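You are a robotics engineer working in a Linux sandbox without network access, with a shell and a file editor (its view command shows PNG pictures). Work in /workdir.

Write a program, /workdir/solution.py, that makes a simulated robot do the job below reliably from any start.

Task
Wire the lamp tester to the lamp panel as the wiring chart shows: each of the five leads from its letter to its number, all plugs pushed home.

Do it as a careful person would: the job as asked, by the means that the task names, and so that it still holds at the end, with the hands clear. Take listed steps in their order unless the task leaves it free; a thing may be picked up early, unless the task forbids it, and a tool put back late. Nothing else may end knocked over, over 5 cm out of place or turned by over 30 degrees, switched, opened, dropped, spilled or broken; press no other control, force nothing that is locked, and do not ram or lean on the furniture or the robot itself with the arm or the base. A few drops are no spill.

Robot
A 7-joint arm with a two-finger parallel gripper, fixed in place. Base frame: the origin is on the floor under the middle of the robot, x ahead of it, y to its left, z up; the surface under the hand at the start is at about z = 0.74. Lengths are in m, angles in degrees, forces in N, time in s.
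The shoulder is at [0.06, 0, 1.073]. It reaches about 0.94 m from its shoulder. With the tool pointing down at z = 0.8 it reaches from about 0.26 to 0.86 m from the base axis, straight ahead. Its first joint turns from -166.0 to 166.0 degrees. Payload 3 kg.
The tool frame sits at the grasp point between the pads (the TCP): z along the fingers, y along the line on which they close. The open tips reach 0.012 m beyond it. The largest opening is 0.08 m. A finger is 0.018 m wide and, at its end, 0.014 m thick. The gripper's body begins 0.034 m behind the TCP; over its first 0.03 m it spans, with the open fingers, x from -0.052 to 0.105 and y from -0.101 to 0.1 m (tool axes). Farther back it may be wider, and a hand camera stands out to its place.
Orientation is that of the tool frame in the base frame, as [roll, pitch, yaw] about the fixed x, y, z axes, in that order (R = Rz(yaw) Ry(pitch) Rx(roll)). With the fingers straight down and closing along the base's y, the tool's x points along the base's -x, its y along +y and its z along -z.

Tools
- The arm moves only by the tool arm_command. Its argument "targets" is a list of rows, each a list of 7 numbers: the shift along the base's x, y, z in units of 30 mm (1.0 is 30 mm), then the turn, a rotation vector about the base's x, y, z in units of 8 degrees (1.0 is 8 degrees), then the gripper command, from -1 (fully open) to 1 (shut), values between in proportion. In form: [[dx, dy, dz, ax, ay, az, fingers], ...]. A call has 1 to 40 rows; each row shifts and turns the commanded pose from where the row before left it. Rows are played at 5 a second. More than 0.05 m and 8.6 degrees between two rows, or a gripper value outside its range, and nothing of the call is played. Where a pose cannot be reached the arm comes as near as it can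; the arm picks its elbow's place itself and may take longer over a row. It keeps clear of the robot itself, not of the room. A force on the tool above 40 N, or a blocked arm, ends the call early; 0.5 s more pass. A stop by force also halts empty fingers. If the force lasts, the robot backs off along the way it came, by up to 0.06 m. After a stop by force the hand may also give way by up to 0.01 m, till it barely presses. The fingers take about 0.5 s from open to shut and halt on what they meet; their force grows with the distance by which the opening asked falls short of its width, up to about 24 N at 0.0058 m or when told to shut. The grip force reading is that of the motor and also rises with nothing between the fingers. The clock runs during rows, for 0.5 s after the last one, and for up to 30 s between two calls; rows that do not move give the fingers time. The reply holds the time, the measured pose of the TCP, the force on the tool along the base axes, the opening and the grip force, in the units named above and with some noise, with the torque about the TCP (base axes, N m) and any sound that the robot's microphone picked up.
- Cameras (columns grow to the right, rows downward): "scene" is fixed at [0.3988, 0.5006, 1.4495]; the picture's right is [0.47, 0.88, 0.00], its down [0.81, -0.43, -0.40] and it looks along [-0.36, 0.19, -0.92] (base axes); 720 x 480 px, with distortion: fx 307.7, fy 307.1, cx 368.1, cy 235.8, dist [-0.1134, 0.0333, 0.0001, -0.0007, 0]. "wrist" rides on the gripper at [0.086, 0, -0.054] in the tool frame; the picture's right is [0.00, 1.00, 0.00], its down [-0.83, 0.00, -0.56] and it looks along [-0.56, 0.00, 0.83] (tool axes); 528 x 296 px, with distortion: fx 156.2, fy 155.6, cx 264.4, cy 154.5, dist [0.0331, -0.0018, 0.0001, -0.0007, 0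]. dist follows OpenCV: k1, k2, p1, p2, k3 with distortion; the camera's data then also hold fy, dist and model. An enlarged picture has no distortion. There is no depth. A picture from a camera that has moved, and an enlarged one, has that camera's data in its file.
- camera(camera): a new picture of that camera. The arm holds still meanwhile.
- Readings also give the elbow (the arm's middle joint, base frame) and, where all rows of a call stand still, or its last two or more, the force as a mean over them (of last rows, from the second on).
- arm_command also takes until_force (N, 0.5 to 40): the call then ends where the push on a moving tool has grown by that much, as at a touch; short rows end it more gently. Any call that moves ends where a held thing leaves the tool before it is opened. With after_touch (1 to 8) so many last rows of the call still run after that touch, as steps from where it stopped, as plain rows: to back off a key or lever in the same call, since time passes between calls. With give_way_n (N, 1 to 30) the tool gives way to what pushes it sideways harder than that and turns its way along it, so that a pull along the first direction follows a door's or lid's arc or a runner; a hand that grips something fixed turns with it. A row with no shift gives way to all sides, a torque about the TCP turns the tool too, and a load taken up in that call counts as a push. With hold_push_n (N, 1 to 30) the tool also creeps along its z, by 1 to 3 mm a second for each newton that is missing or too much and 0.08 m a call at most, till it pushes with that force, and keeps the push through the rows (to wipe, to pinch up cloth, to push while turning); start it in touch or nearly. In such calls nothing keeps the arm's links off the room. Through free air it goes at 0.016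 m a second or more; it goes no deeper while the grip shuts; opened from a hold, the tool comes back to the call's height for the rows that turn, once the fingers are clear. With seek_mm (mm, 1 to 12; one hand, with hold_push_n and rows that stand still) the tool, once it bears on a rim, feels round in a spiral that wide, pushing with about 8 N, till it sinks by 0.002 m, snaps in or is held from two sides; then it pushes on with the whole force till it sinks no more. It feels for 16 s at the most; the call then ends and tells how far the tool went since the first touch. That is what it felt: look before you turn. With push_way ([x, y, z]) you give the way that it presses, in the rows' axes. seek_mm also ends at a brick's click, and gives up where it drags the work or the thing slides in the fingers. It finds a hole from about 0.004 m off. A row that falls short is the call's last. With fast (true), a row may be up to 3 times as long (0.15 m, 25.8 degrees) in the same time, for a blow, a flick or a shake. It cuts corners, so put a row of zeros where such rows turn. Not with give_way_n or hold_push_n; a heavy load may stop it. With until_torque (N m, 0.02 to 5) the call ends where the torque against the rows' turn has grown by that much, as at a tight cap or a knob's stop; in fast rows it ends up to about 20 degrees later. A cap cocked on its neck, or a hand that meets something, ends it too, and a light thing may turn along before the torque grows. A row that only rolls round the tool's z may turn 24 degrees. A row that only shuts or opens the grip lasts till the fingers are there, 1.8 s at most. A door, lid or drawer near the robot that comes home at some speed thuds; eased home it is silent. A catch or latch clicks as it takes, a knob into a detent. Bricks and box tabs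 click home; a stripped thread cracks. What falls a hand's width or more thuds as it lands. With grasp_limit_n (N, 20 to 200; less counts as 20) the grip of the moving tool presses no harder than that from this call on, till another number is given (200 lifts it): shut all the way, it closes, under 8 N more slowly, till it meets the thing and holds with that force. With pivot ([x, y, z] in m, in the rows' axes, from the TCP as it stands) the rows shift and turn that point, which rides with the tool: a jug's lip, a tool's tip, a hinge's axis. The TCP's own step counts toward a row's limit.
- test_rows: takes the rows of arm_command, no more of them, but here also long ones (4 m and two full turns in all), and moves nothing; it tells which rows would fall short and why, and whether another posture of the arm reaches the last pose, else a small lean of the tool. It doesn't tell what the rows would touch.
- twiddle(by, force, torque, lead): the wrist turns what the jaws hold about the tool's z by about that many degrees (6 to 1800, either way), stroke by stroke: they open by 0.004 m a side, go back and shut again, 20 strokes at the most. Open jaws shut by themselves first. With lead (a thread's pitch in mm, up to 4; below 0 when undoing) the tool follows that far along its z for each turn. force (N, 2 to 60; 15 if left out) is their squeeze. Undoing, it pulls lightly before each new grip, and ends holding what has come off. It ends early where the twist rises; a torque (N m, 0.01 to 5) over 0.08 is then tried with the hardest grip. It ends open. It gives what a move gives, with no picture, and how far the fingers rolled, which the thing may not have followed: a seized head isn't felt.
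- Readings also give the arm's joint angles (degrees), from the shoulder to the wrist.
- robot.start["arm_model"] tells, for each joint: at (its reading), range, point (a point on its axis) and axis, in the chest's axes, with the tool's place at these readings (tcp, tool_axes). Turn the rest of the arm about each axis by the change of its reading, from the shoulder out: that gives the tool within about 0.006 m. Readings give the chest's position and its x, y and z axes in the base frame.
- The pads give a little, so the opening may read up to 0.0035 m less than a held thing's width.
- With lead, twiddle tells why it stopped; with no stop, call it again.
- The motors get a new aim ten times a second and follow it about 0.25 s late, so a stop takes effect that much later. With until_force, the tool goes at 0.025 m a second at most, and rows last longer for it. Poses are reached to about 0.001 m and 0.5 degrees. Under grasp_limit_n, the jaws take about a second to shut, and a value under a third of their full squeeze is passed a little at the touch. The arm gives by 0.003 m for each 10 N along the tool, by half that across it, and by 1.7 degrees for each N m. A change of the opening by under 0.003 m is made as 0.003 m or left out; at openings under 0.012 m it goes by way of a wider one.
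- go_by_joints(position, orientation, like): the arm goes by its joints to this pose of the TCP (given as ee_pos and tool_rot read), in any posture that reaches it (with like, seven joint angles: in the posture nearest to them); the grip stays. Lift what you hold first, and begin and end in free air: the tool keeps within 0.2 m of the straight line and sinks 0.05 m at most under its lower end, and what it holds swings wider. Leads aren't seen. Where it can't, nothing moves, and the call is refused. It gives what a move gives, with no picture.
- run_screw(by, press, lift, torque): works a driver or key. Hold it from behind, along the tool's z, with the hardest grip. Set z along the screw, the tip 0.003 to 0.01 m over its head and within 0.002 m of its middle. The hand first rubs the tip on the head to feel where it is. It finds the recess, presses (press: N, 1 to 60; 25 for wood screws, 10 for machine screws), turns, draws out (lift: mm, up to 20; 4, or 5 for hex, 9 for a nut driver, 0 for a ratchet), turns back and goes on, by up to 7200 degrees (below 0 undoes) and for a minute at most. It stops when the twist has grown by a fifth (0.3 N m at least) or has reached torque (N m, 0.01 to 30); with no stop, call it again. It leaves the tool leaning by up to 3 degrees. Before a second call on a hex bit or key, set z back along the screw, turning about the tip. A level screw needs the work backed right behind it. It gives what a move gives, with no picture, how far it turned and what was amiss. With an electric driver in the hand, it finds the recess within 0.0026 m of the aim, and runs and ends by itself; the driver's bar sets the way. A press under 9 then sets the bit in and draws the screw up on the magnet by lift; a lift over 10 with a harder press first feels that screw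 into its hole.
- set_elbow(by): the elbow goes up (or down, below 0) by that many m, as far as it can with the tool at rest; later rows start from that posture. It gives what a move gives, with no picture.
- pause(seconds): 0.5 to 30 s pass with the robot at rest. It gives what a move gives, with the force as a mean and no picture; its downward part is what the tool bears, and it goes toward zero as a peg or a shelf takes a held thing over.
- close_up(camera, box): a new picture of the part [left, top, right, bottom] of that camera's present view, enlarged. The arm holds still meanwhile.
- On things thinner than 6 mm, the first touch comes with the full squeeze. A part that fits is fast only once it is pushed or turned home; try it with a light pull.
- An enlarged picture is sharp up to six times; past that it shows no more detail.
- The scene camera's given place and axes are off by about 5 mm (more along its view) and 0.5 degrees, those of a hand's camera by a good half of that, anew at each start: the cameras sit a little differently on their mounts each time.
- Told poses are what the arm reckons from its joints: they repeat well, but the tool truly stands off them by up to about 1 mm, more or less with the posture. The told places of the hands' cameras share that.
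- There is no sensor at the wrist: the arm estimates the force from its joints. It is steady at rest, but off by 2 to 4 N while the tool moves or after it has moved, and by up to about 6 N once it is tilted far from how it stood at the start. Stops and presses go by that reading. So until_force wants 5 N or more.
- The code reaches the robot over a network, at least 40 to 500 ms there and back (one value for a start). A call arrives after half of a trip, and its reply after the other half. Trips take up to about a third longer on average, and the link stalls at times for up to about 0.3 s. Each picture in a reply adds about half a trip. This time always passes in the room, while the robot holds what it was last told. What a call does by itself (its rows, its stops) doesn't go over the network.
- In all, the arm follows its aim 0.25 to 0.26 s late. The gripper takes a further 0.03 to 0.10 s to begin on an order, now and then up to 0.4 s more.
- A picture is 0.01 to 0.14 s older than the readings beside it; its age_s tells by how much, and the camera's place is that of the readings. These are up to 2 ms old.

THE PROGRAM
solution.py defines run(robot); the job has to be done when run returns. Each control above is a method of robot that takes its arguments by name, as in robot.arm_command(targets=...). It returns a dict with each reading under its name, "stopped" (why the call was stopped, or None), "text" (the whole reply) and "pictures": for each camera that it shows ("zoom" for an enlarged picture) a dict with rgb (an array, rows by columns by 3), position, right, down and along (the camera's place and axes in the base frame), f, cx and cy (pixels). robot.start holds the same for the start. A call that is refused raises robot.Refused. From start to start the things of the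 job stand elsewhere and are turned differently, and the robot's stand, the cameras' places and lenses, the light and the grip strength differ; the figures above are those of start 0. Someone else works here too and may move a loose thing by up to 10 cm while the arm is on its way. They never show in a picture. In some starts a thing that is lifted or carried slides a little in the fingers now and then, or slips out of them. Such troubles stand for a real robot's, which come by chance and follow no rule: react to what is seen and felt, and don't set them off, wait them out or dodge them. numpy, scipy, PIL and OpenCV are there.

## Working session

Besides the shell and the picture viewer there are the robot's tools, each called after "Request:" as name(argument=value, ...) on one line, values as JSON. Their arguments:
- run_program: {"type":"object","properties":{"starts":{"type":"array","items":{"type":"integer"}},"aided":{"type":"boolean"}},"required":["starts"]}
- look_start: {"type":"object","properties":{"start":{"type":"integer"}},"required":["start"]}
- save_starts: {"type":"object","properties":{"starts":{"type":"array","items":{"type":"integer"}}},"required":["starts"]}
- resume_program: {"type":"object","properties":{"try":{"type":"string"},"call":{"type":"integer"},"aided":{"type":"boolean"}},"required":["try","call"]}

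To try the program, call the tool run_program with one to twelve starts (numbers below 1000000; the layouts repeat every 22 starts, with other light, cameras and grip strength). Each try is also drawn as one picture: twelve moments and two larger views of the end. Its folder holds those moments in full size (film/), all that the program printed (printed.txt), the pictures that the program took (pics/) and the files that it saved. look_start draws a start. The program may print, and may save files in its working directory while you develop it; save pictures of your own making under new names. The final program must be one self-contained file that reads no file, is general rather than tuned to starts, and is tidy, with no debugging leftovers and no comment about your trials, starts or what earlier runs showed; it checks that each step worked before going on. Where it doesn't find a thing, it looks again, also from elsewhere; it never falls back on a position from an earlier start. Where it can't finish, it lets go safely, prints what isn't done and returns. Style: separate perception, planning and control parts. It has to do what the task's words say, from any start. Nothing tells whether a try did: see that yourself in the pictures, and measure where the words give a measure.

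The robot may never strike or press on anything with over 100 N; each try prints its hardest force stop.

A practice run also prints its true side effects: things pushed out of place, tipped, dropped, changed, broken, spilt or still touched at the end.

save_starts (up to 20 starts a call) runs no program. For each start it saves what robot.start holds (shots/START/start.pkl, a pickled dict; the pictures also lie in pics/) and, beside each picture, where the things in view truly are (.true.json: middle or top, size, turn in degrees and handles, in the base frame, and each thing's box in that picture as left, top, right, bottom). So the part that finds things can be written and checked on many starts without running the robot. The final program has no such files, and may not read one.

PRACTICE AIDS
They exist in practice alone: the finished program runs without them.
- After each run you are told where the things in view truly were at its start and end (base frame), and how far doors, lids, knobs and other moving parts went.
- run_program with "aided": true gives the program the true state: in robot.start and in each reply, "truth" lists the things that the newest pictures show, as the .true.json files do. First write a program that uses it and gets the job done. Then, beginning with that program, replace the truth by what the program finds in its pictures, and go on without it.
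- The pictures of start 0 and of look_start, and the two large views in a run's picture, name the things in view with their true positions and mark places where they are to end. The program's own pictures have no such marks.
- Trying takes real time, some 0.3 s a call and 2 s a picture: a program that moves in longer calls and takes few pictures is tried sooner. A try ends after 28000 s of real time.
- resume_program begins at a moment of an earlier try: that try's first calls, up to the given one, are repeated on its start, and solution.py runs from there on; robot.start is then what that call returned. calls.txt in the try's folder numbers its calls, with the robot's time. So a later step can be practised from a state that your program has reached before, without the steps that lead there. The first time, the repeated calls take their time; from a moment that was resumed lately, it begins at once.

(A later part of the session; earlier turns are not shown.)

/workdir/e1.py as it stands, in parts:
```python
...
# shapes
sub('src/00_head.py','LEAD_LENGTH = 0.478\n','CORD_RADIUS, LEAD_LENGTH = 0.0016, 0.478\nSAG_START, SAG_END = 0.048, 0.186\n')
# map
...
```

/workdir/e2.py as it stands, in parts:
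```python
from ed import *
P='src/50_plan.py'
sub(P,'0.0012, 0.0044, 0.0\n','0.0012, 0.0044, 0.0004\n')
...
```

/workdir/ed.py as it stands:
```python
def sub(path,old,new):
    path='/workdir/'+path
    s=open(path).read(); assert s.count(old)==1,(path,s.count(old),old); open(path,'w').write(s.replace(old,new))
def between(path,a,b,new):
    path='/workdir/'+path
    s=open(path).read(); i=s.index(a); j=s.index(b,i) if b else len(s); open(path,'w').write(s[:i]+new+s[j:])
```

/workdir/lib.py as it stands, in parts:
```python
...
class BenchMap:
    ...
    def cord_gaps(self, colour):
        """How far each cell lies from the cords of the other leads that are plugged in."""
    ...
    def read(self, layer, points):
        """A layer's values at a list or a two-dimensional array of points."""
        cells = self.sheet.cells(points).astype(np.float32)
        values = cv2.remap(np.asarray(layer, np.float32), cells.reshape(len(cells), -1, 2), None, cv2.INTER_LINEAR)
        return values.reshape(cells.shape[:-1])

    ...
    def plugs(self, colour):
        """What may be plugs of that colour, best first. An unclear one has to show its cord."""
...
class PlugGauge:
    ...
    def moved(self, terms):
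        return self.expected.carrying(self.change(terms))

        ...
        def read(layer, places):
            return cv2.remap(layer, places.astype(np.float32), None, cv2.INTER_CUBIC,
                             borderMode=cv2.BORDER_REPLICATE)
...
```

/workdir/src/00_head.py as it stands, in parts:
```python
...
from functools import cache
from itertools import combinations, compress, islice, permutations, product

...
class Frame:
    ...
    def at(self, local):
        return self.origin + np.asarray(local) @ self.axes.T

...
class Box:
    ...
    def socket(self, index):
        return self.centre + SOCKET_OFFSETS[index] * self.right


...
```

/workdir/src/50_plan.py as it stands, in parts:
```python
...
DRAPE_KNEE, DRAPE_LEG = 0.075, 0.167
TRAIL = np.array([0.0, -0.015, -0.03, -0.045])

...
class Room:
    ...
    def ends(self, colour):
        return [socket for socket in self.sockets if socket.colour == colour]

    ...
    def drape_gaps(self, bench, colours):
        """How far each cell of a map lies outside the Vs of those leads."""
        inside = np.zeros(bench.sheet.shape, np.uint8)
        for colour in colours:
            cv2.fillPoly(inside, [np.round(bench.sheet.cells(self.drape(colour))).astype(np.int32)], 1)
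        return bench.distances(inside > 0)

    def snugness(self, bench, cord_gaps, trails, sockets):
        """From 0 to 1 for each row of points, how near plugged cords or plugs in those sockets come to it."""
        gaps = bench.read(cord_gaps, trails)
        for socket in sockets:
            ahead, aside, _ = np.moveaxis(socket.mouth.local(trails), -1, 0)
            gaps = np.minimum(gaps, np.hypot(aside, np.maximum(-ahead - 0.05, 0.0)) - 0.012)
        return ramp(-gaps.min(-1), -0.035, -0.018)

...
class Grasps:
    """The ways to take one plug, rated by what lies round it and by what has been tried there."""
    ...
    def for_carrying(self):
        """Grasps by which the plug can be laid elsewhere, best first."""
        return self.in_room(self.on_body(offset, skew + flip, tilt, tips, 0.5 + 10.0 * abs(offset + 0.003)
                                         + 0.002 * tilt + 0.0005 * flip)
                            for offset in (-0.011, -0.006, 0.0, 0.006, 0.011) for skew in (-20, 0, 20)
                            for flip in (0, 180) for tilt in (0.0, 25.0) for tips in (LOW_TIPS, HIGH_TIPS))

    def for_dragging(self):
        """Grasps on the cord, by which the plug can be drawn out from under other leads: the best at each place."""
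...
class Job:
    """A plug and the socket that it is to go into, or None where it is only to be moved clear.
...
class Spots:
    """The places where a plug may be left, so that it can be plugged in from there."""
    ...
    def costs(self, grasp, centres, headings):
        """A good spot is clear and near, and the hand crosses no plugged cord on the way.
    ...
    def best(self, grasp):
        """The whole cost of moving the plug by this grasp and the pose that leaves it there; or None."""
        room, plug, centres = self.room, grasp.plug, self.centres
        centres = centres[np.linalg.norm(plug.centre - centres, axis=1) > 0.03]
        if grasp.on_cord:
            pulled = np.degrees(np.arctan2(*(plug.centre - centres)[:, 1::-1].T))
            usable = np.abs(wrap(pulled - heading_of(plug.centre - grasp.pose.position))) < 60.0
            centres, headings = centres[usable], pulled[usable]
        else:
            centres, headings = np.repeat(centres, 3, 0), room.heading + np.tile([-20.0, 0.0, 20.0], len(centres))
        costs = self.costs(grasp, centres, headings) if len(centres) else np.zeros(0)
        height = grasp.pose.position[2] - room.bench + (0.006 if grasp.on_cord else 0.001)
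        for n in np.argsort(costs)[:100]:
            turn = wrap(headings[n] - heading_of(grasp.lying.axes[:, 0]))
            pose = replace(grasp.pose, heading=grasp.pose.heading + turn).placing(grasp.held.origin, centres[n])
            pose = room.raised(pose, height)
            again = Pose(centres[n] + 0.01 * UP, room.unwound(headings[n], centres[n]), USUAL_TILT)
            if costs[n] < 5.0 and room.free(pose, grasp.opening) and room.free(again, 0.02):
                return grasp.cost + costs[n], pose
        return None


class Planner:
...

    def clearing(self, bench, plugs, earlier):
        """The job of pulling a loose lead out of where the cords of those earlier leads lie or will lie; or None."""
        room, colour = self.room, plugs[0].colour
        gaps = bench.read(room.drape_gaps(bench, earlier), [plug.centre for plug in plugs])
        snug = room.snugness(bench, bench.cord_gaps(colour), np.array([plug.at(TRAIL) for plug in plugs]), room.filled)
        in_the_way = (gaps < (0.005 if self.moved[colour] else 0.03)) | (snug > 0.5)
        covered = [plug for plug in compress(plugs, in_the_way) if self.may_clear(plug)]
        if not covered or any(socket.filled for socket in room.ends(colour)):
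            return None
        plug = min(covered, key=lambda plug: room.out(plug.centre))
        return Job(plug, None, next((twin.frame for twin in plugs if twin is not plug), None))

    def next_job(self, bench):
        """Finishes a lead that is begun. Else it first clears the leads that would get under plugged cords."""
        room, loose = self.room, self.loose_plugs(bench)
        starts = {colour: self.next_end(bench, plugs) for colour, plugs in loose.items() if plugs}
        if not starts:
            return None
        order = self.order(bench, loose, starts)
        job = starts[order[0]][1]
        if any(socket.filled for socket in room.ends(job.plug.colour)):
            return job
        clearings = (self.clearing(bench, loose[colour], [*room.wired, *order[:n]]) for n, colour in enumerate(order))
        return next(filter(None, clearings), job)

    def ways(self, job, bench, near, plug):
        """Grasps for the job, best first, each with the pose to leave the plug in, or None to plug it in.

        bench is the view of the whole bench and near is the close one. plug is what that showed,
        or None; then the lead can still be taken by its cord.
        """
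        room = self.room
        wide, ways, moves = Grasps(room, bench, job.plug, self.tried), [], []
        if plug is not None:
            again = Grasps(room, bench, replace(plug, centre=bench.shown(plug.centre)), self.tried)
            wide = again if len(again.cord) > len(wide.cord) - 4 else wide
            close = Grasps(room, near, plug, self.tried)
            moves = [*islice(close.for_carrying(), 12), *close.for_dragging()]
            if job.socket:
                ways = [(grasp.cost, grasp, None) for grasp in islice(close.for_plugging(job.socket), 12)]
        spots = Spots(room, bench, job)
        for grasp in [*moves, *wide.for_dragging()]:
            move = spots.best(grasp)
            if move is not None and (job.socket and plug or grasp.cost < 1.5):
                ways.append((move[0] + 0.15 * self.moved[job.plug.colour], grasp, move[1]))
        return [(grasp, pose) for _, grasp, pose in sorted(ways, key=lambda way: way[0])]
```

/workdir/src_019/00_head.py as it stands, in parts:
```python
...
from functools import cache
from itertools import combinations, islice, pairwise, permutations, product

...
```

```bash
cd /workdir && cat src/70_work.py
```

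```text
LEAST_HOLD = 0.0005


def box_points(middle, *halves):
    """The corners of a region round a middle point, given by its half edges."""
    points = np.array([middle])
    for half in halves:
        points = np.vstack([points + half, points - half])
    return points


def camera_at(point, heading, tilt, lean=0.0):
    return Pose(point, heading, tilt, lean).placing(CAMERA_PLACE, point)


class Setup:
    """Finds the boxes, measures their sockets and reads the chart."""

    SOCKET_VIEWS = [(0, 0.0, 0.16, 0.12, 0, 62, 0), (0, 0.05, 0.11, 0.15, 25, 40, 0),
                    (0, 0.0, 0.085, 0.12, 0, 30, 0), (1, -0.03, 0.16, 0.12, 0, 62, 0),
                    (1, -0.07, 0.12, 0.15, -15, 40, 15), (1, -0.02, 0.085, 0.12, 0, 30, 0)]

    def __init__(self, arm):
        self.arm = arm

    def room(self):
        boxes, fronts = self.measure(self.find_boxes())
        chart = self.chart(boxes, fronts)
        sockets = [Socket(f"socket {index + 1} of the {name}", Frame.level(box.socket(index), box.heading), colour)
                   for colour, indices in chart.items()
                   for name, box, index in zip(("tester", "panel"), boxes, indices)]
        return Room(boxes, sockets, self.arm.shoulder)

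    def panel_guesses(self):
        """Where the panel may be, by the first pictures and then by looks round the bench."""
        guesses = [find_panel(View(picture)) for picture in self.arm.robot.start["pictures"].values()]
        yield max(guesses, key=lambda guess: guess[1])
        for azimuth in (55.0, 25.0, 80.0, -5.0):
            self.arm.go(Pose(0.48 * level(azimuth) + 1.08 * UP, azimuth + 90.0, 25.0))
            yield find_panel(self.arm.look())

    def find_boxes(self):
        for panel, score in self.panel_guesses():
            if score < 0.6:
                continue
            for out, height in ((0.12, 0.36), (0.06, 0.32)):
                middle = panel.centre - 0.11 * panel.right
                self.arm.go(camera_at(middle - out * panel.inward + height * UP, panel.heading, 45.0))
                view = self.arm.look(box_points(middle + 0.05 * UP + 0.04 * panel.inward,
                                                0.36 * panel.right, 0.12 * panel.inward))
                panel = find_panel(view)[0] or panel
                tester = find_tester(view, panel)[0]
                if tester is not None:
                    return [tester, panel]
        raise Trouble("the tester and the panel were not found")

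    def measure(self, boxes):
        """Looks at the sockets from several sides, which also tells how the camera sits."""
        arm = self.arm
        for nudge in (0.0, 0.015, -0.015):
            sightings, fronts, misfit = [], {}, np.inf
            for number, right, out, up, turn, tilt, lean in self.SOCKET_VIEWS:
                box = boxes[number]
                eye = box.centre + (right + nudge) * box.right - out * box.inward + up * UP
                arm.go(camera_at(eye, box.heading + turn, tilt, lean))
                view = arm.look(box_points(box.centre + 0.012 * UP, 0.105 * box.right, 0.035 * UP))
                pixels = find_sockets(view, box)
                if len(pixels) >= 3:
                    sightings.append((view.picture, number, pixels))
                    fronts.setdefault(number, view.picture)
                    arm.mount, boxes, misfit = adjust(sightings, boxes)
            if len(sightings) >= 5 and misfit < 0.8:
                return boxes, [View(fronts[number], arm.mount) for number in range(2)]
        raise Trouble("the sockets could not be measured")

    def chart(self, boxes, fronts):
        """For each colour, the indices of its sockets on the tester and on the panel."""
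        labels = [socket_labels(view, box) for view, box in zip(fronts, boxes)]
        box, middle = boxes[0], (boxes[0].centre + boxes[1].centre) / 2
        for right, out, height in ((0.0, 0.08, 0.26), (-0.06, 0.04, 0.30), (0.06, 0.12, 0.22)):
            self.arm.go(camera_at(middle + right * box.right - out * box.inward + height * UP, box.heading, 80.0))
            view = self.arm.look(box_points(middle + 0.26 * box.inward + 0.08 * UP, 0.26 * box.right,
                                            0.13 * UP + 0.07 * box.inward))
            chart = read_chart(view, labels)
            if chart is not None:
                return chart
        raise Trouble("the wiring chart could not be read")


class Wiring:
    """Takes the plugs one by one and pushes them home."""

    SURVEY_SPOTS = [(0.02, 0.17, 0.31, 23.0), (-0.1, 0.16, 0.28, 20.0), (0.13, 0.16, 0.28, 20.0),
                    (0.02, 0.26, 0.24, 45.0)]
    MOST_STEPS, MOST_FAILURES = 80, 14

    def __init__(self, arm, room):
        self.arm, self.room = arm, room
        self.planner = Planner(room)
        self.hue = None
        self.way_down = None
        self.failures = 0

    def run(self):
        for _ in range(self.MOST_STEPS):
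            if self.failures == self.MOST_FAILURES:
                break
            try:
                complete = len(self.room.filled) == len(self.room.sockets)
                if self.arm.heard("pop") or complete:
                    if self.inspect() and complete:
                        return
                else:
                    self.do_next()
                self.failures = 0
            except (Trouble, self.arm.robot.Refused) as trouble:
                self.failures += 1
                print(f"Trying again: {trouble}.")
                self.let_go()
        raise Trouble("too many steps went wrong")

    # ---- looking

    def travel(self, *poses):
        """Goes to the poses by way of a height that clears the boxes."""
        room = self.room
        above = [room.raised(pose, max(TRAVEL_HEIGHT, pose.position[2] - room.bench))
                 for pose in (self.arm.pose, poses[0])]
        self.arm.go(*above, *poses)

    def look_down(self, point, height, heading, tilt=USUAL_TILT):
        """Brings the camera that high over the point, or as nearly over it as the arm reaches."""
        upright = camera_at(point + height * UP, max(heading, heading_of(point) + 55.0), tilt)
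        target = upright.frame.local(point)
        pose = self.room.leaning(lambda lean: replace(upright, lean=lean).placing(target, point))
        if pose is None:
            raise Trouble("a place to look from is out of reach")
        self.travel(pose)

    def survey(self, right, out, height, tilt):
        """The whole bench in front of the boxes, seen from over that spot."""
        room = self.room
        self.arm.grip(0.02)
        self.look_down(room.spot(right, out), height, room.heading, tilt)
        middle = room.spot(0.02, 0.175, CORD_RADIUS)
        view = self.arm.look(box_points(middle, 0.29 * level(room.heading + 90.0), 0.185 * level(room.heading)))
        bench = BenchMap(view, Sheet.flat(middle, room.heading, 0.62, 0.39, 0.001), room)
        self.hue = bench.hue
        return bench

    def close_look(self, plug):
        """The bench round a plug, seen from right above it, and that plug as it lies now, or None."""
        room = self.room
        heading = room.heading + np.clip(wrap(plug.heading - room.heading), -20.0, 45.0)
        plug = replace(plug, centre=room.spot(room.right(plug.centre), room.out(plug.centre), PLUG_RADIUS + 0.001))
        self.look_down(plug.centre, 0.191, heading)
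        middle = plug.at(-0.01)
        view = self.arm.look(box_points(middle, 0.07 * level(heading), 0.1 * level(heading + 90.0)))
        bench = BenchMap(view, Sheet.flat(middle, heading, 0.22, 0.18, 0.0005), room, self.hue)

        def distance(other):
            return np.linalg.norm(other.centre - plug.centre)
        near = [other for other in bench.plugs(plug.colour) if distance(other) < 0.02]
        return bench, max(near, key=lambda other: other.score - 15.0 * distance(other), default=None)

    def look_at(self, plug):
        return self.arm.look(plug.at(block_corners((-0.034, -0.012, -0.006), (0.034, 0.012, 0.006))))

    def gauge(self, expected, spans, in_hand=False):
        """Measures a plug from near by: how it differs from what is expected, and its colour."""
        view = self.look_at(self.arm.frame.carrying(expected) if in_hand else expected)
        gauge = PlugGauge(view, view.hand[0].carrying(expected) if in_hand else expected)
        terms, score = gauge.fit(spans)
        return terms, colour_of(top_colours(view, gauge.moved(terms), 0.002, 0.012)) if score > 0.3 else None

    # ---- one plug from the bench

    def find_job(self):
        """The view of the bench and the next job. Where there is none, or none has worked, it looks from elsewhere."""
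        spots = self.SURVEY_SPOTS
        for n in range(len(spots)):
            bench = self.survey(*spots[(self.failures // 2 + n) % len(spots)])
            job = self.planner.next_job(bench)
            if job is not None:
                return bench, job
        raise Trouble("no loose plug is in view")

    def do_next(self):
        """Plugs in one plug, or moves it to where that can be done."""
        bench, job = self.find_job()
        self.planner.attempts.append(job.plug)
        near, plug = self.close_look(job.plug)
        if plug is None:
            self.planner.phantoms.append(job.plug)
            if job.plug.score < 0.7 or job.plug.count_in(self.planner.phantoms) < 2:
                raise Trouble(f"the {job.plug.colour} plug is not where it was seen")
        for grasp, pose in self.planner.ways(job, bench, near, plug)[:20]:
            if self.arm.in_reach(self.room.raised(grasp.entry, TRAVEL_HEIGHT), grasp.entry, grasp.pose):
                self.take(grasp)
                return self.plug_in(grasp, job.socket) if pose is None else self.move_plug(grasp, pose)
        raise Trouble(f"there is no way to take the {job.plug.colour} plug")

    def take(self, grasp):
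        """Comes down on the lead and closes the fingers on it."""
        arm = self.arm
        self.planner.tried.append(grasp.entry)
        arm.grip(grasp.opening)
        self.travel(grasp.entry.shifted(0.02 * UP))
        arm.settle()
        arm.move(grasp.entry, stride=0.004, until_force=8.0)
        if arm.position[2] > grasp.entry.position[2] + 0.002:
            raise Trouble(f"the fingers met something above the {grasp.plug.colour} plug")
        slide = grasp.pose.position - grasp.entry.position
        if slide.any() and not arm.move(arm.pose.shifted(slide), stride=0.004, until_force=8.0):
            raise Trouble(f"the fingers met something beside the {grasp.plug.colour} plug")
        arm.grip(0.0)
        self.check_hold(grasp.plug.colour, grasp.on_cord)
        if not grasp.on_cord:
            self.check_alone(grasp)

    def check_alone(self, grasp):
        """Makes sure that no other cord lies on the plug between the pads."""
        middle = grasp.lying.local(grasp.pose.position)[0]
        colours = top_colours(self.look_at(grasp.lying), grasp.lying, max(middle - 0.006, -0.012), min(middle + 0.01, 0.012))
        if np.mean([colour_of(rgb) != grasp.plug.colour for rgb in colours]) > 0.18:
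            raise Trouble(f"another cord lies on the {grasp.plug.colour} plug")

    def check_hold(self, colour, on_cord=False):
        least, most = (LEAST_HOLD, 0.0085) if on_cord else (0.0098, 0.0132)
        if not least < self.arm.width < most:
            raise Trouble(f"the {colour} lead is not held properly")

    def carry(self, grasp, *poses):
        moved = self.arm.move(*poses, stride=0.015, turn=5.0)
        self.check_hold(grasp.plug.colour, grasp.on_cord)
        if not moved:
            raise Trouble(f"the {grasp.plug.colour} lead could not be carried")

    def lift(self, grasp, height):
        """The poses that draw the plug back from under what lies ahead of it, and raise it."""
        room = self.room
        start = grasp.pose.shifted(0.004 * UP)
        drawn = start.shifted(0.006 * UP - grasp.draw * level(heading_of(grasp.lying.axes[:, 0])))
        if not room.free(drawn, 0.012):
            drawn = start
        drawn = drawn.shifted(level(room.heading) * min(room.out(drawn.position) - 0.075, 0.0))
        self.way_down = room.raised(drawn, start.position[2] - room.bench)
        return start, drawn, room.raised(drawn, height)

    def move_plug(self, grasp, pose):
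        room = self.room
        self.planner.moved[grasp.plug.colour] += 1
        height = grasp.pose.position[2] - room.bench + (0.016 if grasp.on_cord else 0.025)
        self.carry(grasp, *self.lift(grasp, height), room.raised(pose, height), pose.shifted(0.008 * UP))
        self.arm.move(pose, stride=0.004, until_force=8.0)
        self.release(0.0)

    def plug_in(self, grasp, socket):
        arm, room = self.arm, self.room
        held = grasp.held
        held = replace(held, origin=held.origin + arm.axes.T @ UP * (grasp.pose.position[2] - arm.position[2]))
        inward = level(socket.heading)
        above = self.home(socket, held).shifted(-0.05 * inward + (CARRY_HEIGHT - SOCKET_HEIGHT) * UP)
        self.carry(grasp, *self.lift(grasp, above.position[2] - room.bench), above)
        for attempt in range(3):
            held = self.measure_held(held, socket.colour)
            if self.insert(socket, held, feel=attempt > 0):
                break
            self.carry(grasp, arm.pose.shifted(-0.03 * inward), above)
        else:
            raise Trouble(f"the plug does not go into {socket.name}")
        socket.filled = True
        self.release(0.004)
        self.see_home(socket)

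    # ---- at a socket

    def home(self, socket, held):
        pose = self.room.plugging(socket, held)
        if pose is None:
            raise Trouble(f"{socket.name} is out of reach")
        return pose

    def measure_held(self, held, colour):
        """Where the plug truly is in the fingers. Height and pitch are seen less sharply than the rest."""
        terms, seen = self.gauge(held, (0.009, 0.0015, 0.006, 16.0, 2.0), in_hand=True)
        if seen != colour:
            raise Trouble(f"what the fingers hold is not a {colour} plug")
        ahead, _, up, pitch, _ = terms
        up = up + 0.001 if abs(up + 0.0015) > 0.0012 else -0.0005
        return held.carrying(PlugGauge.change(np.array([ahead, 0.0, up, pitch * (abs(pitch) > 1.5), 0.0])))

    def insert(self, socket, held, feel):
        """Brings the pin before the socket and pushes; tells whether it snapped in."""
        arm = self.arm
        home, inward = self.home(socket, held), level(socket.heading)
        before = home.shifted(-0.017 * inward)
        arm.go(self.room.raised(before, arm.pose.position[2] - self.room.bench), before, stride=0.012)
        arm.settle()
        arm.heard("snap")
        if feel:
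            arm.move(home.shifted(-0.006 * inward), stride=0.0012, until_force=6.0)
            arm.send([arm.row()] * 3, hold_push_n=22.0, seek_mm=4.0, push_way=inward.tolist())
            arm.take_over([home])
        else:
            self.push(home, inward)
        self.check_hold(socket.colour)
        return arm.heard("snap")

    def push(self, home, inward):
        if self.arm.move(home.shifted(OVERTRAVEL * inward), stride=0.0012, until_force=26.0):
            self.arm.ease()

    def release(self, back):
        arm = self.arm
        self.way_down = None
        arm.grip(0.02)
        arm.go(arm.pose.shifted(0.02 * UP - back * level(self.room.heading)), stride=0.01)

    def gap(self, socket):
        """How far the plug in a socket stands short of home; None where there is none."""
        self.look_down(socket.mouth.at([-0.03, 0.0, 0.0]), 0.158, socket.heading)
        terms, seen = self.gauge(socket.plug(0.003), (0.005, 0.002, 0.004, 3.0, 2.0))
        return 0.003 - terms[0] if seen == socket.colour else None

    def see_home(self, socket):
        """Looks at a plug in its socket and pushes it again if need be; tells whether all was well."""
        for attempt in range(3):
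            gap = self.gap(socket)
            socket.filled = gap is not None
            if gap is None or gap < 0.0015:
                return socket.filled and attempt == 0
            self.push_again(socket, gap)
        return False

    def push_again(self, socket, gap):
        arm = self.arm
        home, inward = self.home(socket, USUAL_HOLD), level(socket.heading)
        pose = home.shifted(-gap * inward)
        arm.grip(0.02)
        self.travel(pose.shifted(0.02 * UP))
        arm.settle()
        if arm.move(pose, stride=0.004, until_force=8.0):
            arm.grip(0.0)
            socket.filled = arm.width > 0.008
            self.push(home, inward)
        self.release(0.004)

    def inspect(self):
        """Looks at all the plugs that should be in; tells whether all was well."""
        sockets = sorted(self.room.filled, key=lambda socket: self.room.right(socket.mouth.origin))
        return all([self.see_home(socket) for socket in sockets])

    def let_go(self):
        """Lays down what the fingers still hold, and raises the hand clear."""
        arm, room = self.arm, self.room
        if self.way_down is not None and arm.width > LEAST_HOLD:
            clear = arm.pose.shifted(level(room.heading) * min(room.out(arm.position) - 0.075, 0.0))
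            height = max(clear.position[2], self.way_down.position[2] + 0.02) - room.bench
            arm.move(clear, room.raised(clear, height), room.raised(self.way_down, height), stride=0.015, turn=5.0)
            arm.move(room.raised(arm.pose, self.way_down.position[2] - room.bench), stride=0.005, until_force=8.0)
        self.way_down = None
        arm.grip(0.022)
        arm.move(room.raised(arm.pose, max(TRAVEL_HEIGHT, arm.position[2] - room.bench)), stride=0.015)


def run(robot):
    arm, room = Arm(robot), None
    try:
        room = Setup(arm).room()
        Wiring(arm, room).run()
        print("All five leads are plugged in as the chart shows.")
    except (Trouble, robot.Refused) as trouble:
        missing = [socket.name for socket in room.sockets if not socket.filled] if room else ["all sockets"]
        print(f"Not done: {trouble}. Without a plug: {', '.join(missing) or 'none, but not all are seen home'}.")
```

```bash
cd /workdir && cat src/40_leads.py hook.py t21.py t19.py
```

```text
# ---- the leads on the bench -----------------------------------------------------------

def mat_hue(rgb):
    """The hue of the blue mat, which tells the picture's colour cast."""
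    red, blue = hue_logs(rgb)
    bluish = (red < -0.22) & (red > -0.8) & (blue > 0.08) & (blue < 0.42) & (rgb[..., 1] > 40)
    if bluish.sum() < 200:
        raise Trouble("the bench's mat is not in view")
    return np.array([np.median(red[bluish]), np.median(blue[bluish])])


def lead_shades(rgb, hue, spread):
    """How much each pixel looks like each lead, and like the mat, from 0 to 1."""
    red, blue = np.subtract(hue_logs(rgb), hue[:, None, None])
    mat = ramp(-np.abs(red), -0.2, -0.12) * ramp(-np.abs(blue), -0.14, -0.08)
    weight = mat.astype(np.float32) + 1e-4
    around = (cv2.GaussianBlur(rgb * weight[..., None], (0, 0), spread)
              / cv2.GaussianBlur(weight, (0, 0), spread)[..., None])
    brighter = np.log((rgb + 6.0) / (around + 6.0))
    shades = {
        "red": ramp(red, 0.5, 0.8) * ramp(blue + 0.5 * red, -0.15, 0.05),
        "yellow": ramp(-blue, 0.35, 0.65) * ramp(red, 0.0, 0.15) * ramp(-blue - 0.5 * red, 0.1, 0.3),
        "green": ramp(-blue, 0.15, 0.45) * ramp(-red, -0.05, 0.1),
        "blue": ramp(blue, 0.07, 0.2) * ramp(-np.abs(red), -0.55, -0.4) * ramp(rgb[..., 2], 35, 55),
        "white": (ramp(brighter[..., 0], 0.25, 0.55) * ramp(brighter[..., 2], -0.2, -0.05)
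                  * ramp(red, 0.1, 0.25) * ramp(-red, -0.7, -0.58) * ramp(blue, -0.48, -0.38)),
    }
    return {name: shade.astype(np.float32) for name, shade in shades.items()}, mat


@dataclass
class Plug:
    """A plug that lies on the bench: the middle of its body, and where its pin points."""
    colour: str
    centre: np.ndarray
    heading: float
    score: float = 0.0

    def at(self, ahead, left=0.0):
        return (self.centre + np.multiply.outer(ahead, level(self.heading))
                + np.multiply.outer(left, level(self.heading + 90.0)))

    @property
    def frame(self):
        return Frame.level(self.centre, self.heading)

    def count_in(self, plugs):
        """How many of those plugs have this one's colour and lay about here."""
        return sum(other.colour == self.colour and np.linalg.norm(other.centre - self.centre) < 0.015
                   for other in plugs)


def patch(ahead, aside, step=0.001):
    """Sample points (ahead, aside) over a range of each: first the left half, then the right."""
    along = np.arange(ahead[0], ahead[1] + 1e-6, 2 * step)
    across = np.arange(aside[0], aside[1] + 1e-6, step)
    return np.stack(np.meshgrid(along, np.concatenate([across, -across]))).reshape(2, -1)


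PLUG_BODY = patch((-0.013, 0.013), (0.0005, 0.0055))
PLUG_FLANKS = patch((-0.013, 0.013), (0.007, 0.010))
PLUG_SHOULDERS = patch((-0.023, -0.016), (0.0055, 0.0085))
PLUG_PIN = patch((0.017, 0.021), (0.0005, 0.0015))
PLUG_NOSE = np.hstack([patch((0.0155, 0.0215), (0.0035, 0.0065)), patch((0.026, 0.032), (0.0005, 0.0015))])
PLUG_TAIL = np.hstack([patch((-0.023, -0.015), (0.0005, 0.0025)), patch((-0.036, -0.024), (0.0005, 0.0005))])
PLUG_AROUND = patch((-0.024, 0.024), (0.010, 0.018), 0.004)


class BenchMap:
    """What lies on the bench in front of the boxes, seen from above in one view."""

    def __init__(self, view, sheet, room, hue=None):
        self.sheet, self.eye = sheet, view.position
        self.points = points = sheet.points()
        rgb, self.seen = view.sample(points)
        self.seen &= ~view.behind_hand(points)
        for box in room.boxes:
            self.seen &= ~hidden(view.position, points, Frame.level(box.centre, box.heading),
                                 (-0.002, -BOX_LENGTH / 2 - 0.002, -0.1),
                                 (1.0, BOX_LENGTH / 2 + 0.002, BOX_HEIGHT - SOCKET_HEIGHT))
        for socket in room.filled:
            self.seen &= ~hidden(view.position, points, socket.mouth, (-0.036, -0.008, -0.006), (0.0, 0.008, 0.006))
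        self.hue = mat_hue(rgb[self.seen]) if hue is None else hue
        shades, mat = lead_shades(rgb, self.hue, 0.008 / sheet.cell)
        self.mat = (mat > 0.5) & self.seen
        self.top = self.bench_top()
        self.shades = {name: shade * self.seen for name, shade in shades.items()}
        self.shades["white"] *= self.top
        plain = np.max(list(self.shades.values()), axis=0) < 0.5
        self.foreign = self.opened(self.top & self.seen & ~self.mat & plain & (rgb.max(-1) > 50), 0.005)
        red, blue = hue_logs(rgb)
        self.grey = ramp(-np.hypot(red - self.hue[0] - 0.42, blue - self.hue[1] + 0.22), -0.36, -0.24)
        self.rgb = rgb
        self.in_front = np.abs(room.right(points)) < BOX_LENGTH + 0.04
        self.hanging = {colour: np.zeros(sheet.shape) for colour in COLOURS}
        for socket in room.filled:
            reach = np.linalg.norm((points - socket.mouth.origin)[..., :2], axis=-1)
            rise = (socket.mouth.origin[2] - sheet.middle[2]) * ramp(-reach, -SAG_END, -SAG_START)
            self.hanging[socket.colour] = np.maximum(self.hanging[socket.colour], rise)
        self.leads = {colour: self.plumbed(colour, shade) for colour, shade in self.shades.items()}

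    def shown(self, points):
        """Where points above the map show on it."""
        share = (self.eye[2] - self.sheet.middle[2]) / (self.eye[2] - points[..., 2:])
        return self.eye + share * (points - self.eye)

    def plumbed(self, colour, shade):
        """A lead's shade, moved to the cells over which its cord hangs from its sockets."""
        rise = self.hanging[colour]
        return self.read(shade, self.shown(self.points + rise[..., None] * UP)) if rise.any() else shade

    def cord_gaps(self, colour):
        """How far each cell lies from the cords of the other leads that are plugged in."""
        cords = np.zeros(self.sheet.shape, bool)
        for other, lead in self.leads.items():
            if other != colour and self.hanging[other].any():
                for part in blobs(self.opened(lead > 0.5, 0.002) & self.in_front):
                    cords[part[:, 1], part[:, 0]] |= np.ptp(part, axis=0).max() * self.sheet.cell > 0.015
        return self.distances(cords)

    def disc(self, width):
        return cv2.getStructuringElement(cv2.MORPH_ELLIPSE, (int(round(width / self.sheet.cell)) | 1,) * 2)

    def opened(self, mask, width):
        """The parts of a mask that are at least that wide."""
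        return cv2.morphologyEx(mask.astype(np.uint8), cv2.MORPH_OPEN, self.disc(width)) > 0

    def distances(self, mask):
        """How far each cell lies from the mask."""
        return cv2.distanceTransform((~mask).astype(np.uint8), cv2.DIST_L2, 5) * self.sheet.cell

    def stroke(self, points, width):
        """The cells along a line of that width through the points."""
        mask = np.zeros(self.sheet.shape, np.uint8)
        cv2.polylines(mask, [np.round(self.sheet.cells(points)).astype(np.int32)], False, 1,
                      int(round(width / self.sheet.cell)))
        return mask > 0

    def bench_top(self):
        """The cells over the bench: the hull of the mat, a little inside its edges."""
        solid = self.opened(self.mat, 0.012).astype(np.uint8)
        top = np.zeros(self.sheet.shape, np.uint8)
        if solid.any():
            cv2.fillConvexPoly(top, cv2.convexHull(cv2.findNonZero(solid)), 1)
        return cv2.erode(top, self.disc(0.004)) > 0

    def read(self, layer, points):
        """A layer's values at a list or a two-dimensional array of points."""
        cells = self.sheet.cells(points).astype(np.float32)
        values = cv2.remap(np.asarray(layer, np.float32), cells.reshape(len(cells), -1, 2), None, cv2.INTER_LINEAR)
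        return values.reshape(cells.shape[:-1])

    def others(self, colour):
        return np.max([shade for name, shade in self.shades.items() if name != colour], axis=0)

    def plugs(self, colour):
        """What may be plugs of that colour, best first. An unclear one has to show its cord."""
        own, plugs = self.shades[colour], []
        others = np.maximum(self.others(colour), ~self.seen)
        for _ in range(4):
            solid = cv2.GaussianBlur(own, (0, 0), 0.0035 / self.sheet.cell)
            peaks = (solid > 0.55) & (solid == ndimage.maximum_filter(solid, int(0.012 / self.sheet.cell)))
            cells = sorted((part.mean(0) for part in blobs(peaks)), key=lambda cell: -solid[int(cell[1]), int(cell[0])])
            found = [self.fit_plug(colour, own, np.maximum(own, 0.55 * others), self.sheet.points(cell))
                     for cell in cells[:6]]
            found = [plug for plug in found if self.read(self.seen, plug.at(np.array([-0.01, 0.0, 0.01]))).mean() > 0.5]
            found = [plug for plug in found if plug.score > 0.8 or plug.score > 0.4
                     and len(self.cord(colour, plug.at(BOOT_END), plug.heading + 180.0, 0.08)) > 5]
            if not found:
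                break
            plugs.append(max(found, key=lambda plug: plug.score))
            taken = self.stroke(plugs[-1].at(np.array([-0.016, 0.009])), 0.016)
            own, others = own * ~taken, others * ~taken
        return sorted(plugs, key=lambda plug: -plug.score)

    def fit_plug(self, colour, own, covered, near):
        def likeness(centres, headings):
            turn = np.radians(headings)[:, None]

            def samples(layer, part):
                x = centres[:, :1] + part[0] * np.cos(turn) - part[1] * np.sin(turn)
                y = centres[:, 1:2] + part[0] * np.sin(turn) + part[1] * np.cos(turn)
                return self.read(layer, np.stack([x, y, np.zeros_like(x)], -1))

            def mean(layer, part):
                return samples(layer, part).mean(1)

            def sides(part):
                """A plug may lie against its twin on one side, but hardly on both."""
                return np.sort(samples(own, part).reshape(len(turn), 2, -1).mean(2)) @ [0.75, 0.25]
            body = mean(covered, PLUG_BODY) * (0.5 + 0.4 * mean(covered, PLUG_TAIL) + 0.1 * mean(self.grey, PLUG_PIN))
            return (body - 0.5 * sides(PLUG_FLANKS) - 0.25 * sides(PLUG_SHOULDERS) - 0.35 * mean(own, PLUG_NOSE)
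                    - 0.7 * mean(self.foreign, PLUG_AROUND))

        def best(trials):
            scores = likeness(np.array([t[0] for t in trials]), np.array([t[1] for t in trials]))
            return Plug(colour, *trials[int(scores.argmax())], float(scores.max()))

        plug = best([(near + level(heading) * ahead + level(heading + 90.0) * left, heading)
                     for heading in range(0, 360, 12) for ahead in np.arange(-0.012, 0.0121, 0.004)
                     for left in (0.0, -0.004, 0.004)])
        for step in (1.0, 1.0, 0.5, 0.25):
            plug = best([(plug.at(0.002 * step * a, 0.001 * step * b), plug.heading + 4.0 * step * c)
                         for a in (0, -1, 1) for b in (0, -1, 1) for c in (0, -1, 1)])
        return plug

    def cord(self, colour, start, heading, length):
        """The line that a cord takes from a point on, in steps of 4 mm, as far as it shows."""
        own = cv2.GaussianBlur(self.shades[colour], (0, 0), 0.001 / self.sheet.cell)
        layer = np.maximum(own, 0.3 * np.maximum(self.others(colour), ~self.seen))
        bends = np.array([0.0, -4.0, 4.0, -9.0, 9.0, -16.0, 16.0])
        lines, headings, scores = start[None, None], np.array([heading], float), np.zeros(1)
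        for _ in range(int(length / 0.004)):
            turned = (headings[:, None] + bends).ravel()
            step = 0.004 * np.column_stack([np.cos(np.radians(turned)), np.sin(np.radians(turned)), 0 * turned])
            ends = np.repeat(lines[:, -1], len(bends), 0) + step
            gains = (scores[:, None] - (bends / 30.0) ** 2).ravel() + self.read(layer, ends)
            keep = np.argsort(-gains)[:60]
            lines = np.concatenate([lines[keep // len(bends)], ends[keep, None]], 1)
            headings, scores = turned[keep], gains[keep]
        shown = np.cumsum(self.read(own, lines[0]) - 0.3)
        return lines[0][:int(shown.argmax()) + 1]


def hidden(eye, points, frame, low, high):
    """Which points a block, given by its corners in a frame, hides from the eye or stands on."""
    start = frame.local(eye)
    way = frame.local(points) - start
    way = np.where(np.abs(way) < 1e-9, 1e-9, way)
    first, second = (low - start) / way, (high - start) / way
    enter, leave = np.minimum(first, second).max(-1), np.maximum(first, second).min(-1)
    return (enter < leave) & (enter < 1.0)




# ---------------- development logging ----------------
import pickle as _pk, time as _time, builtins as _b
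np.set_printoptions(suppress=True,precision=1,linewidth=200)
_D={'gauge':[],'maps':[],'misc':[]}; _S={}
def _log(*a):
    arm=_S.get('arm'); n=_S.get('n',0)
    with open('log.txt','a') as f: _b.print(f"[{n} {arm.reply['clock'] if arm else 0:.0f}s]",*a,file=f)
def print(*a):
    _log('PRINT',*a,'w',_S.get('w')); _b.print(*a)
def _wrap(owner,name,after=None,before=None):
    f=owner[name] if isinstance(owner,dict) else getattr(owner,name)
    def g(*a,**k):
        if before: before(*a,**k)
        r=f(*a,**k)
        if after: after(r,*a,**k)
        return r
    if isinstance(owner,dict): owner[name]=g
    else: setattr(owner,name,g)
class _R:
    def __init__(s,r): s._r=r
    def __getattr__(s,k):
        v=getattr(s._r,k)
        if k in('start','Refused'): return v
        def g(**kw):
            _S['n']=_S.get('n',0)+1; r=v(**kw)
            if r.get('truth'): _S['truth']=r['truth']
            if k=='arm_command' and (r['stopped'] or r.get('heard') or 'out of reach' in r['text']):
                _log('   cmd',{a:b for a,b in kw.items() if a!='targets'},'stop:',(r['stopped'] or '')[:70 if '40 N' not in (r['stopped'] or '') else 400],'heard:',r.get('heard'),'REACH' if 'out of reach' in r['text'] else '','F',r['ft_force'],'w',r['width'])
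            return r
        return g
def _sd(p):
    r=_S['room']; return f"({r.right(p)*1000+113:.0f},{r.out(p)*1000:.0f})"
def _pl(p): return f"{p.colour}{_sd(p.centre)}h{wrap(p.heading-135):.0f}s{p.score:.2f}"
def _true(colour,centre):
    T=[t for t in _S.get('truth',[]) if t['name']==colour+' plug']
    return min(T,key=lambda t:np.linalg.norm(t['centre']-centre)) if T else None
def _gr(g): return f"{'CORD' if g.on_cord else 'body'} cost {g.cost:.2f} skew {wrap(g.pose.heading-g.plug.heading):.0f} tilt {g.pose.tilt:.0f} off {(g.pose.position-g.plug.centre)@level(g.plug.heading)*1000:.1f} tips {(g.pose.position[2]-pad_drop(g.pose.tilt)-_S['room'].bench)*1000:.1f}"
def _map(m,plugs,tag):
    im=np.clip(m.rgb,0,255).astype(np.uint8).copy()
    for p in plugs:
        c=m.sheet.cells(p.at(np.array([-.014,.014,.024,.014,-.014]),np.array([-.006,-.006,0,.006,.006])))
        cv2.polylines(im,[np.round(c*16).astype(np.int32)],True,(255,0,255),1,cv2.LINE_AA,4)
    cv2.imwrite(f"{tag}{_S['n']:03d}.png",im[:,:,::-1])
_wrap(Arm,'__init__',lambda r,s,*a:_S.update(arm=s))
_wrap(Room,'__init__',lambda r,s,*a:(_S.update(room=s),_D.update(boxes=[(b.centre,b.heading) for b in s.boxes],mount=_S['arm'].mount),_log('boxes',[(b.centre*1000,round(b.heading,2)) for b in s.boxes],_S['arm'].mount*1000)))
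_wrap(globals(),'read_chart',lambda r,v,l:(_D['misc'].append(('chart',v.picture)),_log('chart',r)))
_wrap(globals(),'socket_labels',lambda r,v,b:_D['misc'].append(('front',v.picture)))
_wrap(BenchMap,'__init__',lambda r,s,v,sh,room,*a:_D['maps'].append((_S['n'],v.picture,(v.hand[0].origin,v.hand[0].axes,v.hand[1]),(sh.middle,sh.right,sh.up,sh.half,sh.cell),[k.filled for k in room.sockets],s.hue,_S.get('truth'))))
def _job(r,pl,bench,*a):
    P=[p for c in COLOURS for p in bench.plugs(c)]; _map(bench,P,'s')
    _log('SURVEY',' '.join(_pl(p).replace(p.colour,p.colour[0]) for p in P))
    if r: _log('JOB',_pl(r.plug),r.socket.name if r.socket else 'CLEAR')
_wrap(Planner,'next_job',_job)
def _close(r,s,plug,*a):
    if r[1] is None: _map(r[0],[],'c'); _log(' close None'); return
    _map(r[0],[r[1]],'c'); t=_true(plug.colour,r[1].centre)
    _log(' close',_pl(r[1]),t and (Frame.level(r[1].centre,r[1].heading).local(t['centre'])*1000,round((t['yaw']-r[1].heading)%180-90),t['tilt']))
_wrap(Wiring,'close_look',_close)
_wrap(Wiring,'take',lambda r,s,g:_log(' took w',s.arm.width,'off',(s.arm.position-g.pose.position)*1000,'F',s.arm.force),lambda s,g:_log(' grasp',_gr(g),'slide %.0f'%(np.linalg.norm(g.entry.position-g.pose.position)*1000),'draw',g.draw))
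_wrap(Wiring,'check_hold',before=lambda s,*a:_S.update(w=s.arm.width))
_wrap(globals(),'top_colours',lambda r,v,p,b,f:b<0.001 and _log(' alone',Counter(colour_of(x)[0] for x in r).most_common(3)))
_wrap(Wiring,'move_plug',before=lambda s,g,p:_log(' MOVE to',_sd(p.frame.at(g.held.origin)),'turn',round(p.heading-g.pose.heading)))
def _fit(r,s,spans):
    pl=s.moved(r[0]); c=colour_of(top_colours(s.view,pl,.002,.012)); t=_true(c,pl.origin)
    _D['gauge'].append((_S['n'],s.view.picture,s.expected.origin,s.expected.axes,spans,r,t))
    _log(' gauge',r[0]*[1e3,1e3,1e3,1,1],round(r[1],2),c,'truth',t and (s.expected.local(t['centre'])*1000,round((t['yaw']-135)%180-90),t['tilt']))
_wrap(PlugGauge,'fit',_fit)
def _push(r,s,sock,held,**k):
    _log(' push',r,'lean',s.arm.pose.lean,'plug-home',sock.plug().local(s.arm.frame.at(held.origin))*1000,'w',s.arm.width,'F',s.arm.force)
_wrap(Wiring,'insert',_push)
_wrap(Wiring,'push_again',lambda r,s,k,g:_log(' AGAIN',k.name,g,k.filled))
_wrap(Wiring,'inspect',lambda r,s:_log('INSPECT',r))
_run=run
def run(robot):
    t=_time.time()
    try: _run(_R(robot))
    finally:
        _pk.dump(_D,open('D.pkl','wb')); _log('END real',round(_time.time()-t))
        if 'room' in _S: _b.print('filled',sum(k.filled for k in _S['room'].sockets),'calls',_S['n'],'real',round(_time.time()-t))
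"""First planned moves on each recorded first survey; draws the predicted pull."""
from ev import *
import solution as S
ims=[]
for a in sys.argv[1:]:
    f,_,nn=a.partition(':')
    M=[m for m in load('runs/'+f) if m[4]==.001 and (not nn or m[0]==int(nn))]
    n,room,mk,_,cell=M[0]; S._S['room']=room; b=mk(); P=Planner(room); t=time.time()
    loose=P.loose_plugs(b); starts={c:P.next_end(b,p) for c,p in loose.items() if p}; order=P.order(b,loose,starts)
    im=np.zeros((560,621,3),np.uint8); im[:391]=np.clip(b.rgb,0,255).astype(np.uint8)[:,:,::-1]
    print(a,order,f'{time.time()-t:.1f}s')
    for k,c in enumerate(order):
        j=P.clearing(b,loose[c],[*room.wired,*order[:k]])
        if j:
            t=time.time(); W=P.ways(j,b,None,None)
            if not W: print('  ',S._pl(j.plug),'NO WAY'); continue
            g,ps=W[0]; print('  ',S._pl(j.plug),f'along {g.along*1000:.0f} c{g.cost:.2f} tot {Spots(room,b,j).best(g)[0]:.2f}',S._sd(ps.frame.at(g.held.origin)),'hand',S._sd(ps.position),f'{time.time()-t:.1f}s')
            q=lambda p:tuple(int(x) for x in b.sheet.cells(p))
            cv2.arrowedLine(im,q(g.pose.position),q(ps.position),(255,255,255),1,tipLength=.05); cv2.arrowedLine(im,q(j.plug.centre),q(ps.frame.at(g.held.origin)),(255,0,255),1,tipLength=.05)
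    cv2.putText(im,a,(3,550),0,.6,(255,0,255),1); ims.append(im)
while len(ims)%3: ims.append(ims[0]*0)
cv2.imwrite('v/a.png',np.vstack([np.hstack(ims[i:i+3]) for i in range(0,len(ims),3)]))
from ev import *
import solution as S, cProfile, pstats
for a in sys.argv[1:]:
    f,n,c=a.split(':'); n=int(n)
    m,room,mk,_,cell=[m for m in load('runs/'+f) if m[4]==.001 and m[0]>=n][0]
    S._S['room']=room; b=mk(); P=Planner(room); pl=P.loose_plugs(b)[c]
    for p in pl:
        j=Job(p,None,next((q.frame for q in pl if q is not p),None))
        t=time.time(); wide=Grasps(room,b,p,[]); sp=Spots(room,b,j); print(a,S._pl(p),len(wide.cord))
        out=[]
        for g in wide.for_dragging():
            if 0.15<g.along<0.33:
                r=sp.best(g); out.append(f"{g.along*1000:.0f}:{g.cost:.1f}/{r[0] if r else -1:.1f}")
        print(' '.join(out),f'{time.time()-t:.1f}s')
```

```bash
cd /workdir && cat > /tmp/e.py <<'EOF'
from ed import *
p='src/50_plan.py'
between(p,'    def clearing(self, bench, plugs, earlier):','    def next_job(self, bench):','''    def clearing(self, bench, plugs, earlier):
        """The job of pulling a loose lead out of where the cords of those earlier leads lie or will lie.

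        None where that is not needed, or where no pull promises to go well.
        """
        room, colour = self.room, plugs[0].colour
        gaps = bench.read(room.drape_gaps(bench, earlier), [plug.centre for plug in plugs])
        snug = room.snugness(bench, bench.cord_gaps(colour), np.array([plug.at(TRAIL) for plug in plugs]), room.filled)
        in_the_way = (gaps < (0.005 if self.moved[colour] else 0.03)) | (snug > 0.5)
        if not in_the_way.any() or any(socket.filled for socket in room.ends(colour)):
            return None
        least, best = GOOD_PULL, None
        for plug in filter(self.may_clear, plugs):
            job = Job(plug, None, next((twin.frame for twin in plugs if twin is not plug), None))
            for cost, _, _ in Spots(room, bench, job).moves(Grasps(room, bench, plug, self.tried).for_dragging()):
                if cost < least:
                    least, best = cost, job
        return best

''')
sub(p,'''                return grasp.cost + costs[n], pose
        return None
''','''                return grasp.cost + costs[n], grasp, pose
        return None

    def moves(self, grasps):
        return list(filter(None, map(self.best, grasps)))
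''')
sub(p,'"""The whole cost of moving the plug by this grasp and the pose that leaves it there; or None."""','"""The whole cost of moving the plug by this grasp, the grasp and the pose to let go in; or None."""')
between(p,'        spots = Spots(room, bench, job)\n        for grasp in [*moves',None,'''        grasps = [grasp for grasp in (*grasps, *wide.for_dragging()) if job.socket and plug or grasp.cost < 1.5]
        ways += [(cost + 0.15 * self.moved[job.plug.colour], grasp, pose)
                 for cost, grasp, pose in Spots(room, bench, job).moves(grasps)]
        return [(grasp, pose) for _, grasp, pose in sorted(ways, key=lambda way: way[0])]

''')
sub(p,'wide, ways, moves = Grasps(room, bench, job.plug, self.tried), [], []','wide, ways, grasps = Grasps(room, bench, job.plug, self.tried), [], []')
sub(p,'moves = [*islice(close.for_carrying(), 12), *close.for_dragging()]','grasps = [*islice(close.for_carrying(), 12), *close.for_dragging()]')
sub(p,'TRAIL = np.array','GOOD_PULL = 1.7\nTRAIL = np.array')
sub('src/00_head.py','combinations, compress, islice','combinations, islice')
EOF
python /tmp/e.py && sh mk.sh && tail -22 src/50_plan.py && ls runs/ | tail -30 && python t21.py 019_start14 019_start16 019_start9 019_start18 019_start15 019_start10
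```

```text
        return next(filter(None, clearings), job)

    def ways(self, job, bench, near, plug):
        """Grasps for the job, best first, each with the pose to leave the plug in, or None to plug it in.

        bench is the view of the whole bench and near is the close one. plug is what that showed,
        or None; then the lead can still be taken by its cord.
        """
        room = self.room
        wide, ways, grasps = Grasps(room, bench, job.plug, self.tried), [], []
        if plug is not None:
            again = Grasps(room, bench, replace(plug, centre=bench.shown(plug.centre)), self.tried)
            wide = again if len(again.cord) > len(wide.cord) - 4 else wide
            close = Grasps(room, near, plug, self.tried)
            grasps = [*islice(close.for_carrying(), 12), *close.for_dragging()]
            if job.socket:
                ways = [(grasp.cost, grasp, None) for grasp in islice(close.for_plugging(job.socket), 12)]
        grasps = [grasp for grasp in (*grasps, *wide.for_dragging()) if job.socket and plug or grasp.cost < 1.5]
        ways += [(cost + 0.15 * self.moved[job.plug.colour], grasp, pose)
                 for cost, grasp, pose in Spots(room, bench, job).moves(grasps)]
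        return [(grasp, pose) for _, grasp, pose in sorted(ways, key=lambda way: way[0])]

014_start7
015_start0
015_start1
015_start16
015_start2
015_start3
015_start7
016_start2
017_start2
018_start1
018_start16
018_start3
018_start4
018_start5
018_start6
018_start7
018_start8
019_start10
019_start11
019_start12
019_start13
019_start14
019_start15
019_start16
019_start17
019_start18
019_start19
019_start5
019_start9
020_start18
019_start14 ('red', 'yellow', 'blue', 'green', 'white') 6.7s
   green(-43,20)h-15s0.85 along 264 c0.56 tot 0.84 (-57,160) hand (-81,393) 1.0s
   white(121,18)h-24s0.91 along 256 c0.58 tot 1.12 (13,250) hand (-86,463) 0.7s
019_start16 ('yellow', 'blue', 'green', 'red', 'white') 6.6s
   green(-44,110)h-2s0.89 along 256 c0.58 tot 1.04 (3,280) hand (65,504) 0.7s
   white(43,78)h-21s0.91 along 248 c0.82 tot 1.25 (13,250) hand (-27,478) 0.6s
019_start9 ('blue', 'green', 'red', 'yellow', 'white') 6.1s
019_start18 ('blue', 'white', 'green', 'red', 'yellow') 6.0s
   red(103,53)h-8s0.93 along 256 c0.70 tot 1.16 (103,250) hand (103,487) 1.2s
019_start15 ('red', 'yellow', 'blue', 'green', 'white') 5.7s
   green(-90,92)h6s0.83 along 256 c0.58 tot 0.66 (-87,140) hand (-74,373) 0.9s
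   white(-3,78)h23s0.88 along 224 c0.56 tot 1.00 (3,280) hand (10,501) 0.7s
019_start10 ('blue', 'green', 'red', 'yellow', 'white') 5.8s
   white(4,46)h12s0.89 along 264 c0.56 tot 0.97 (-7,230) hand (-21,464) 0.9s
```

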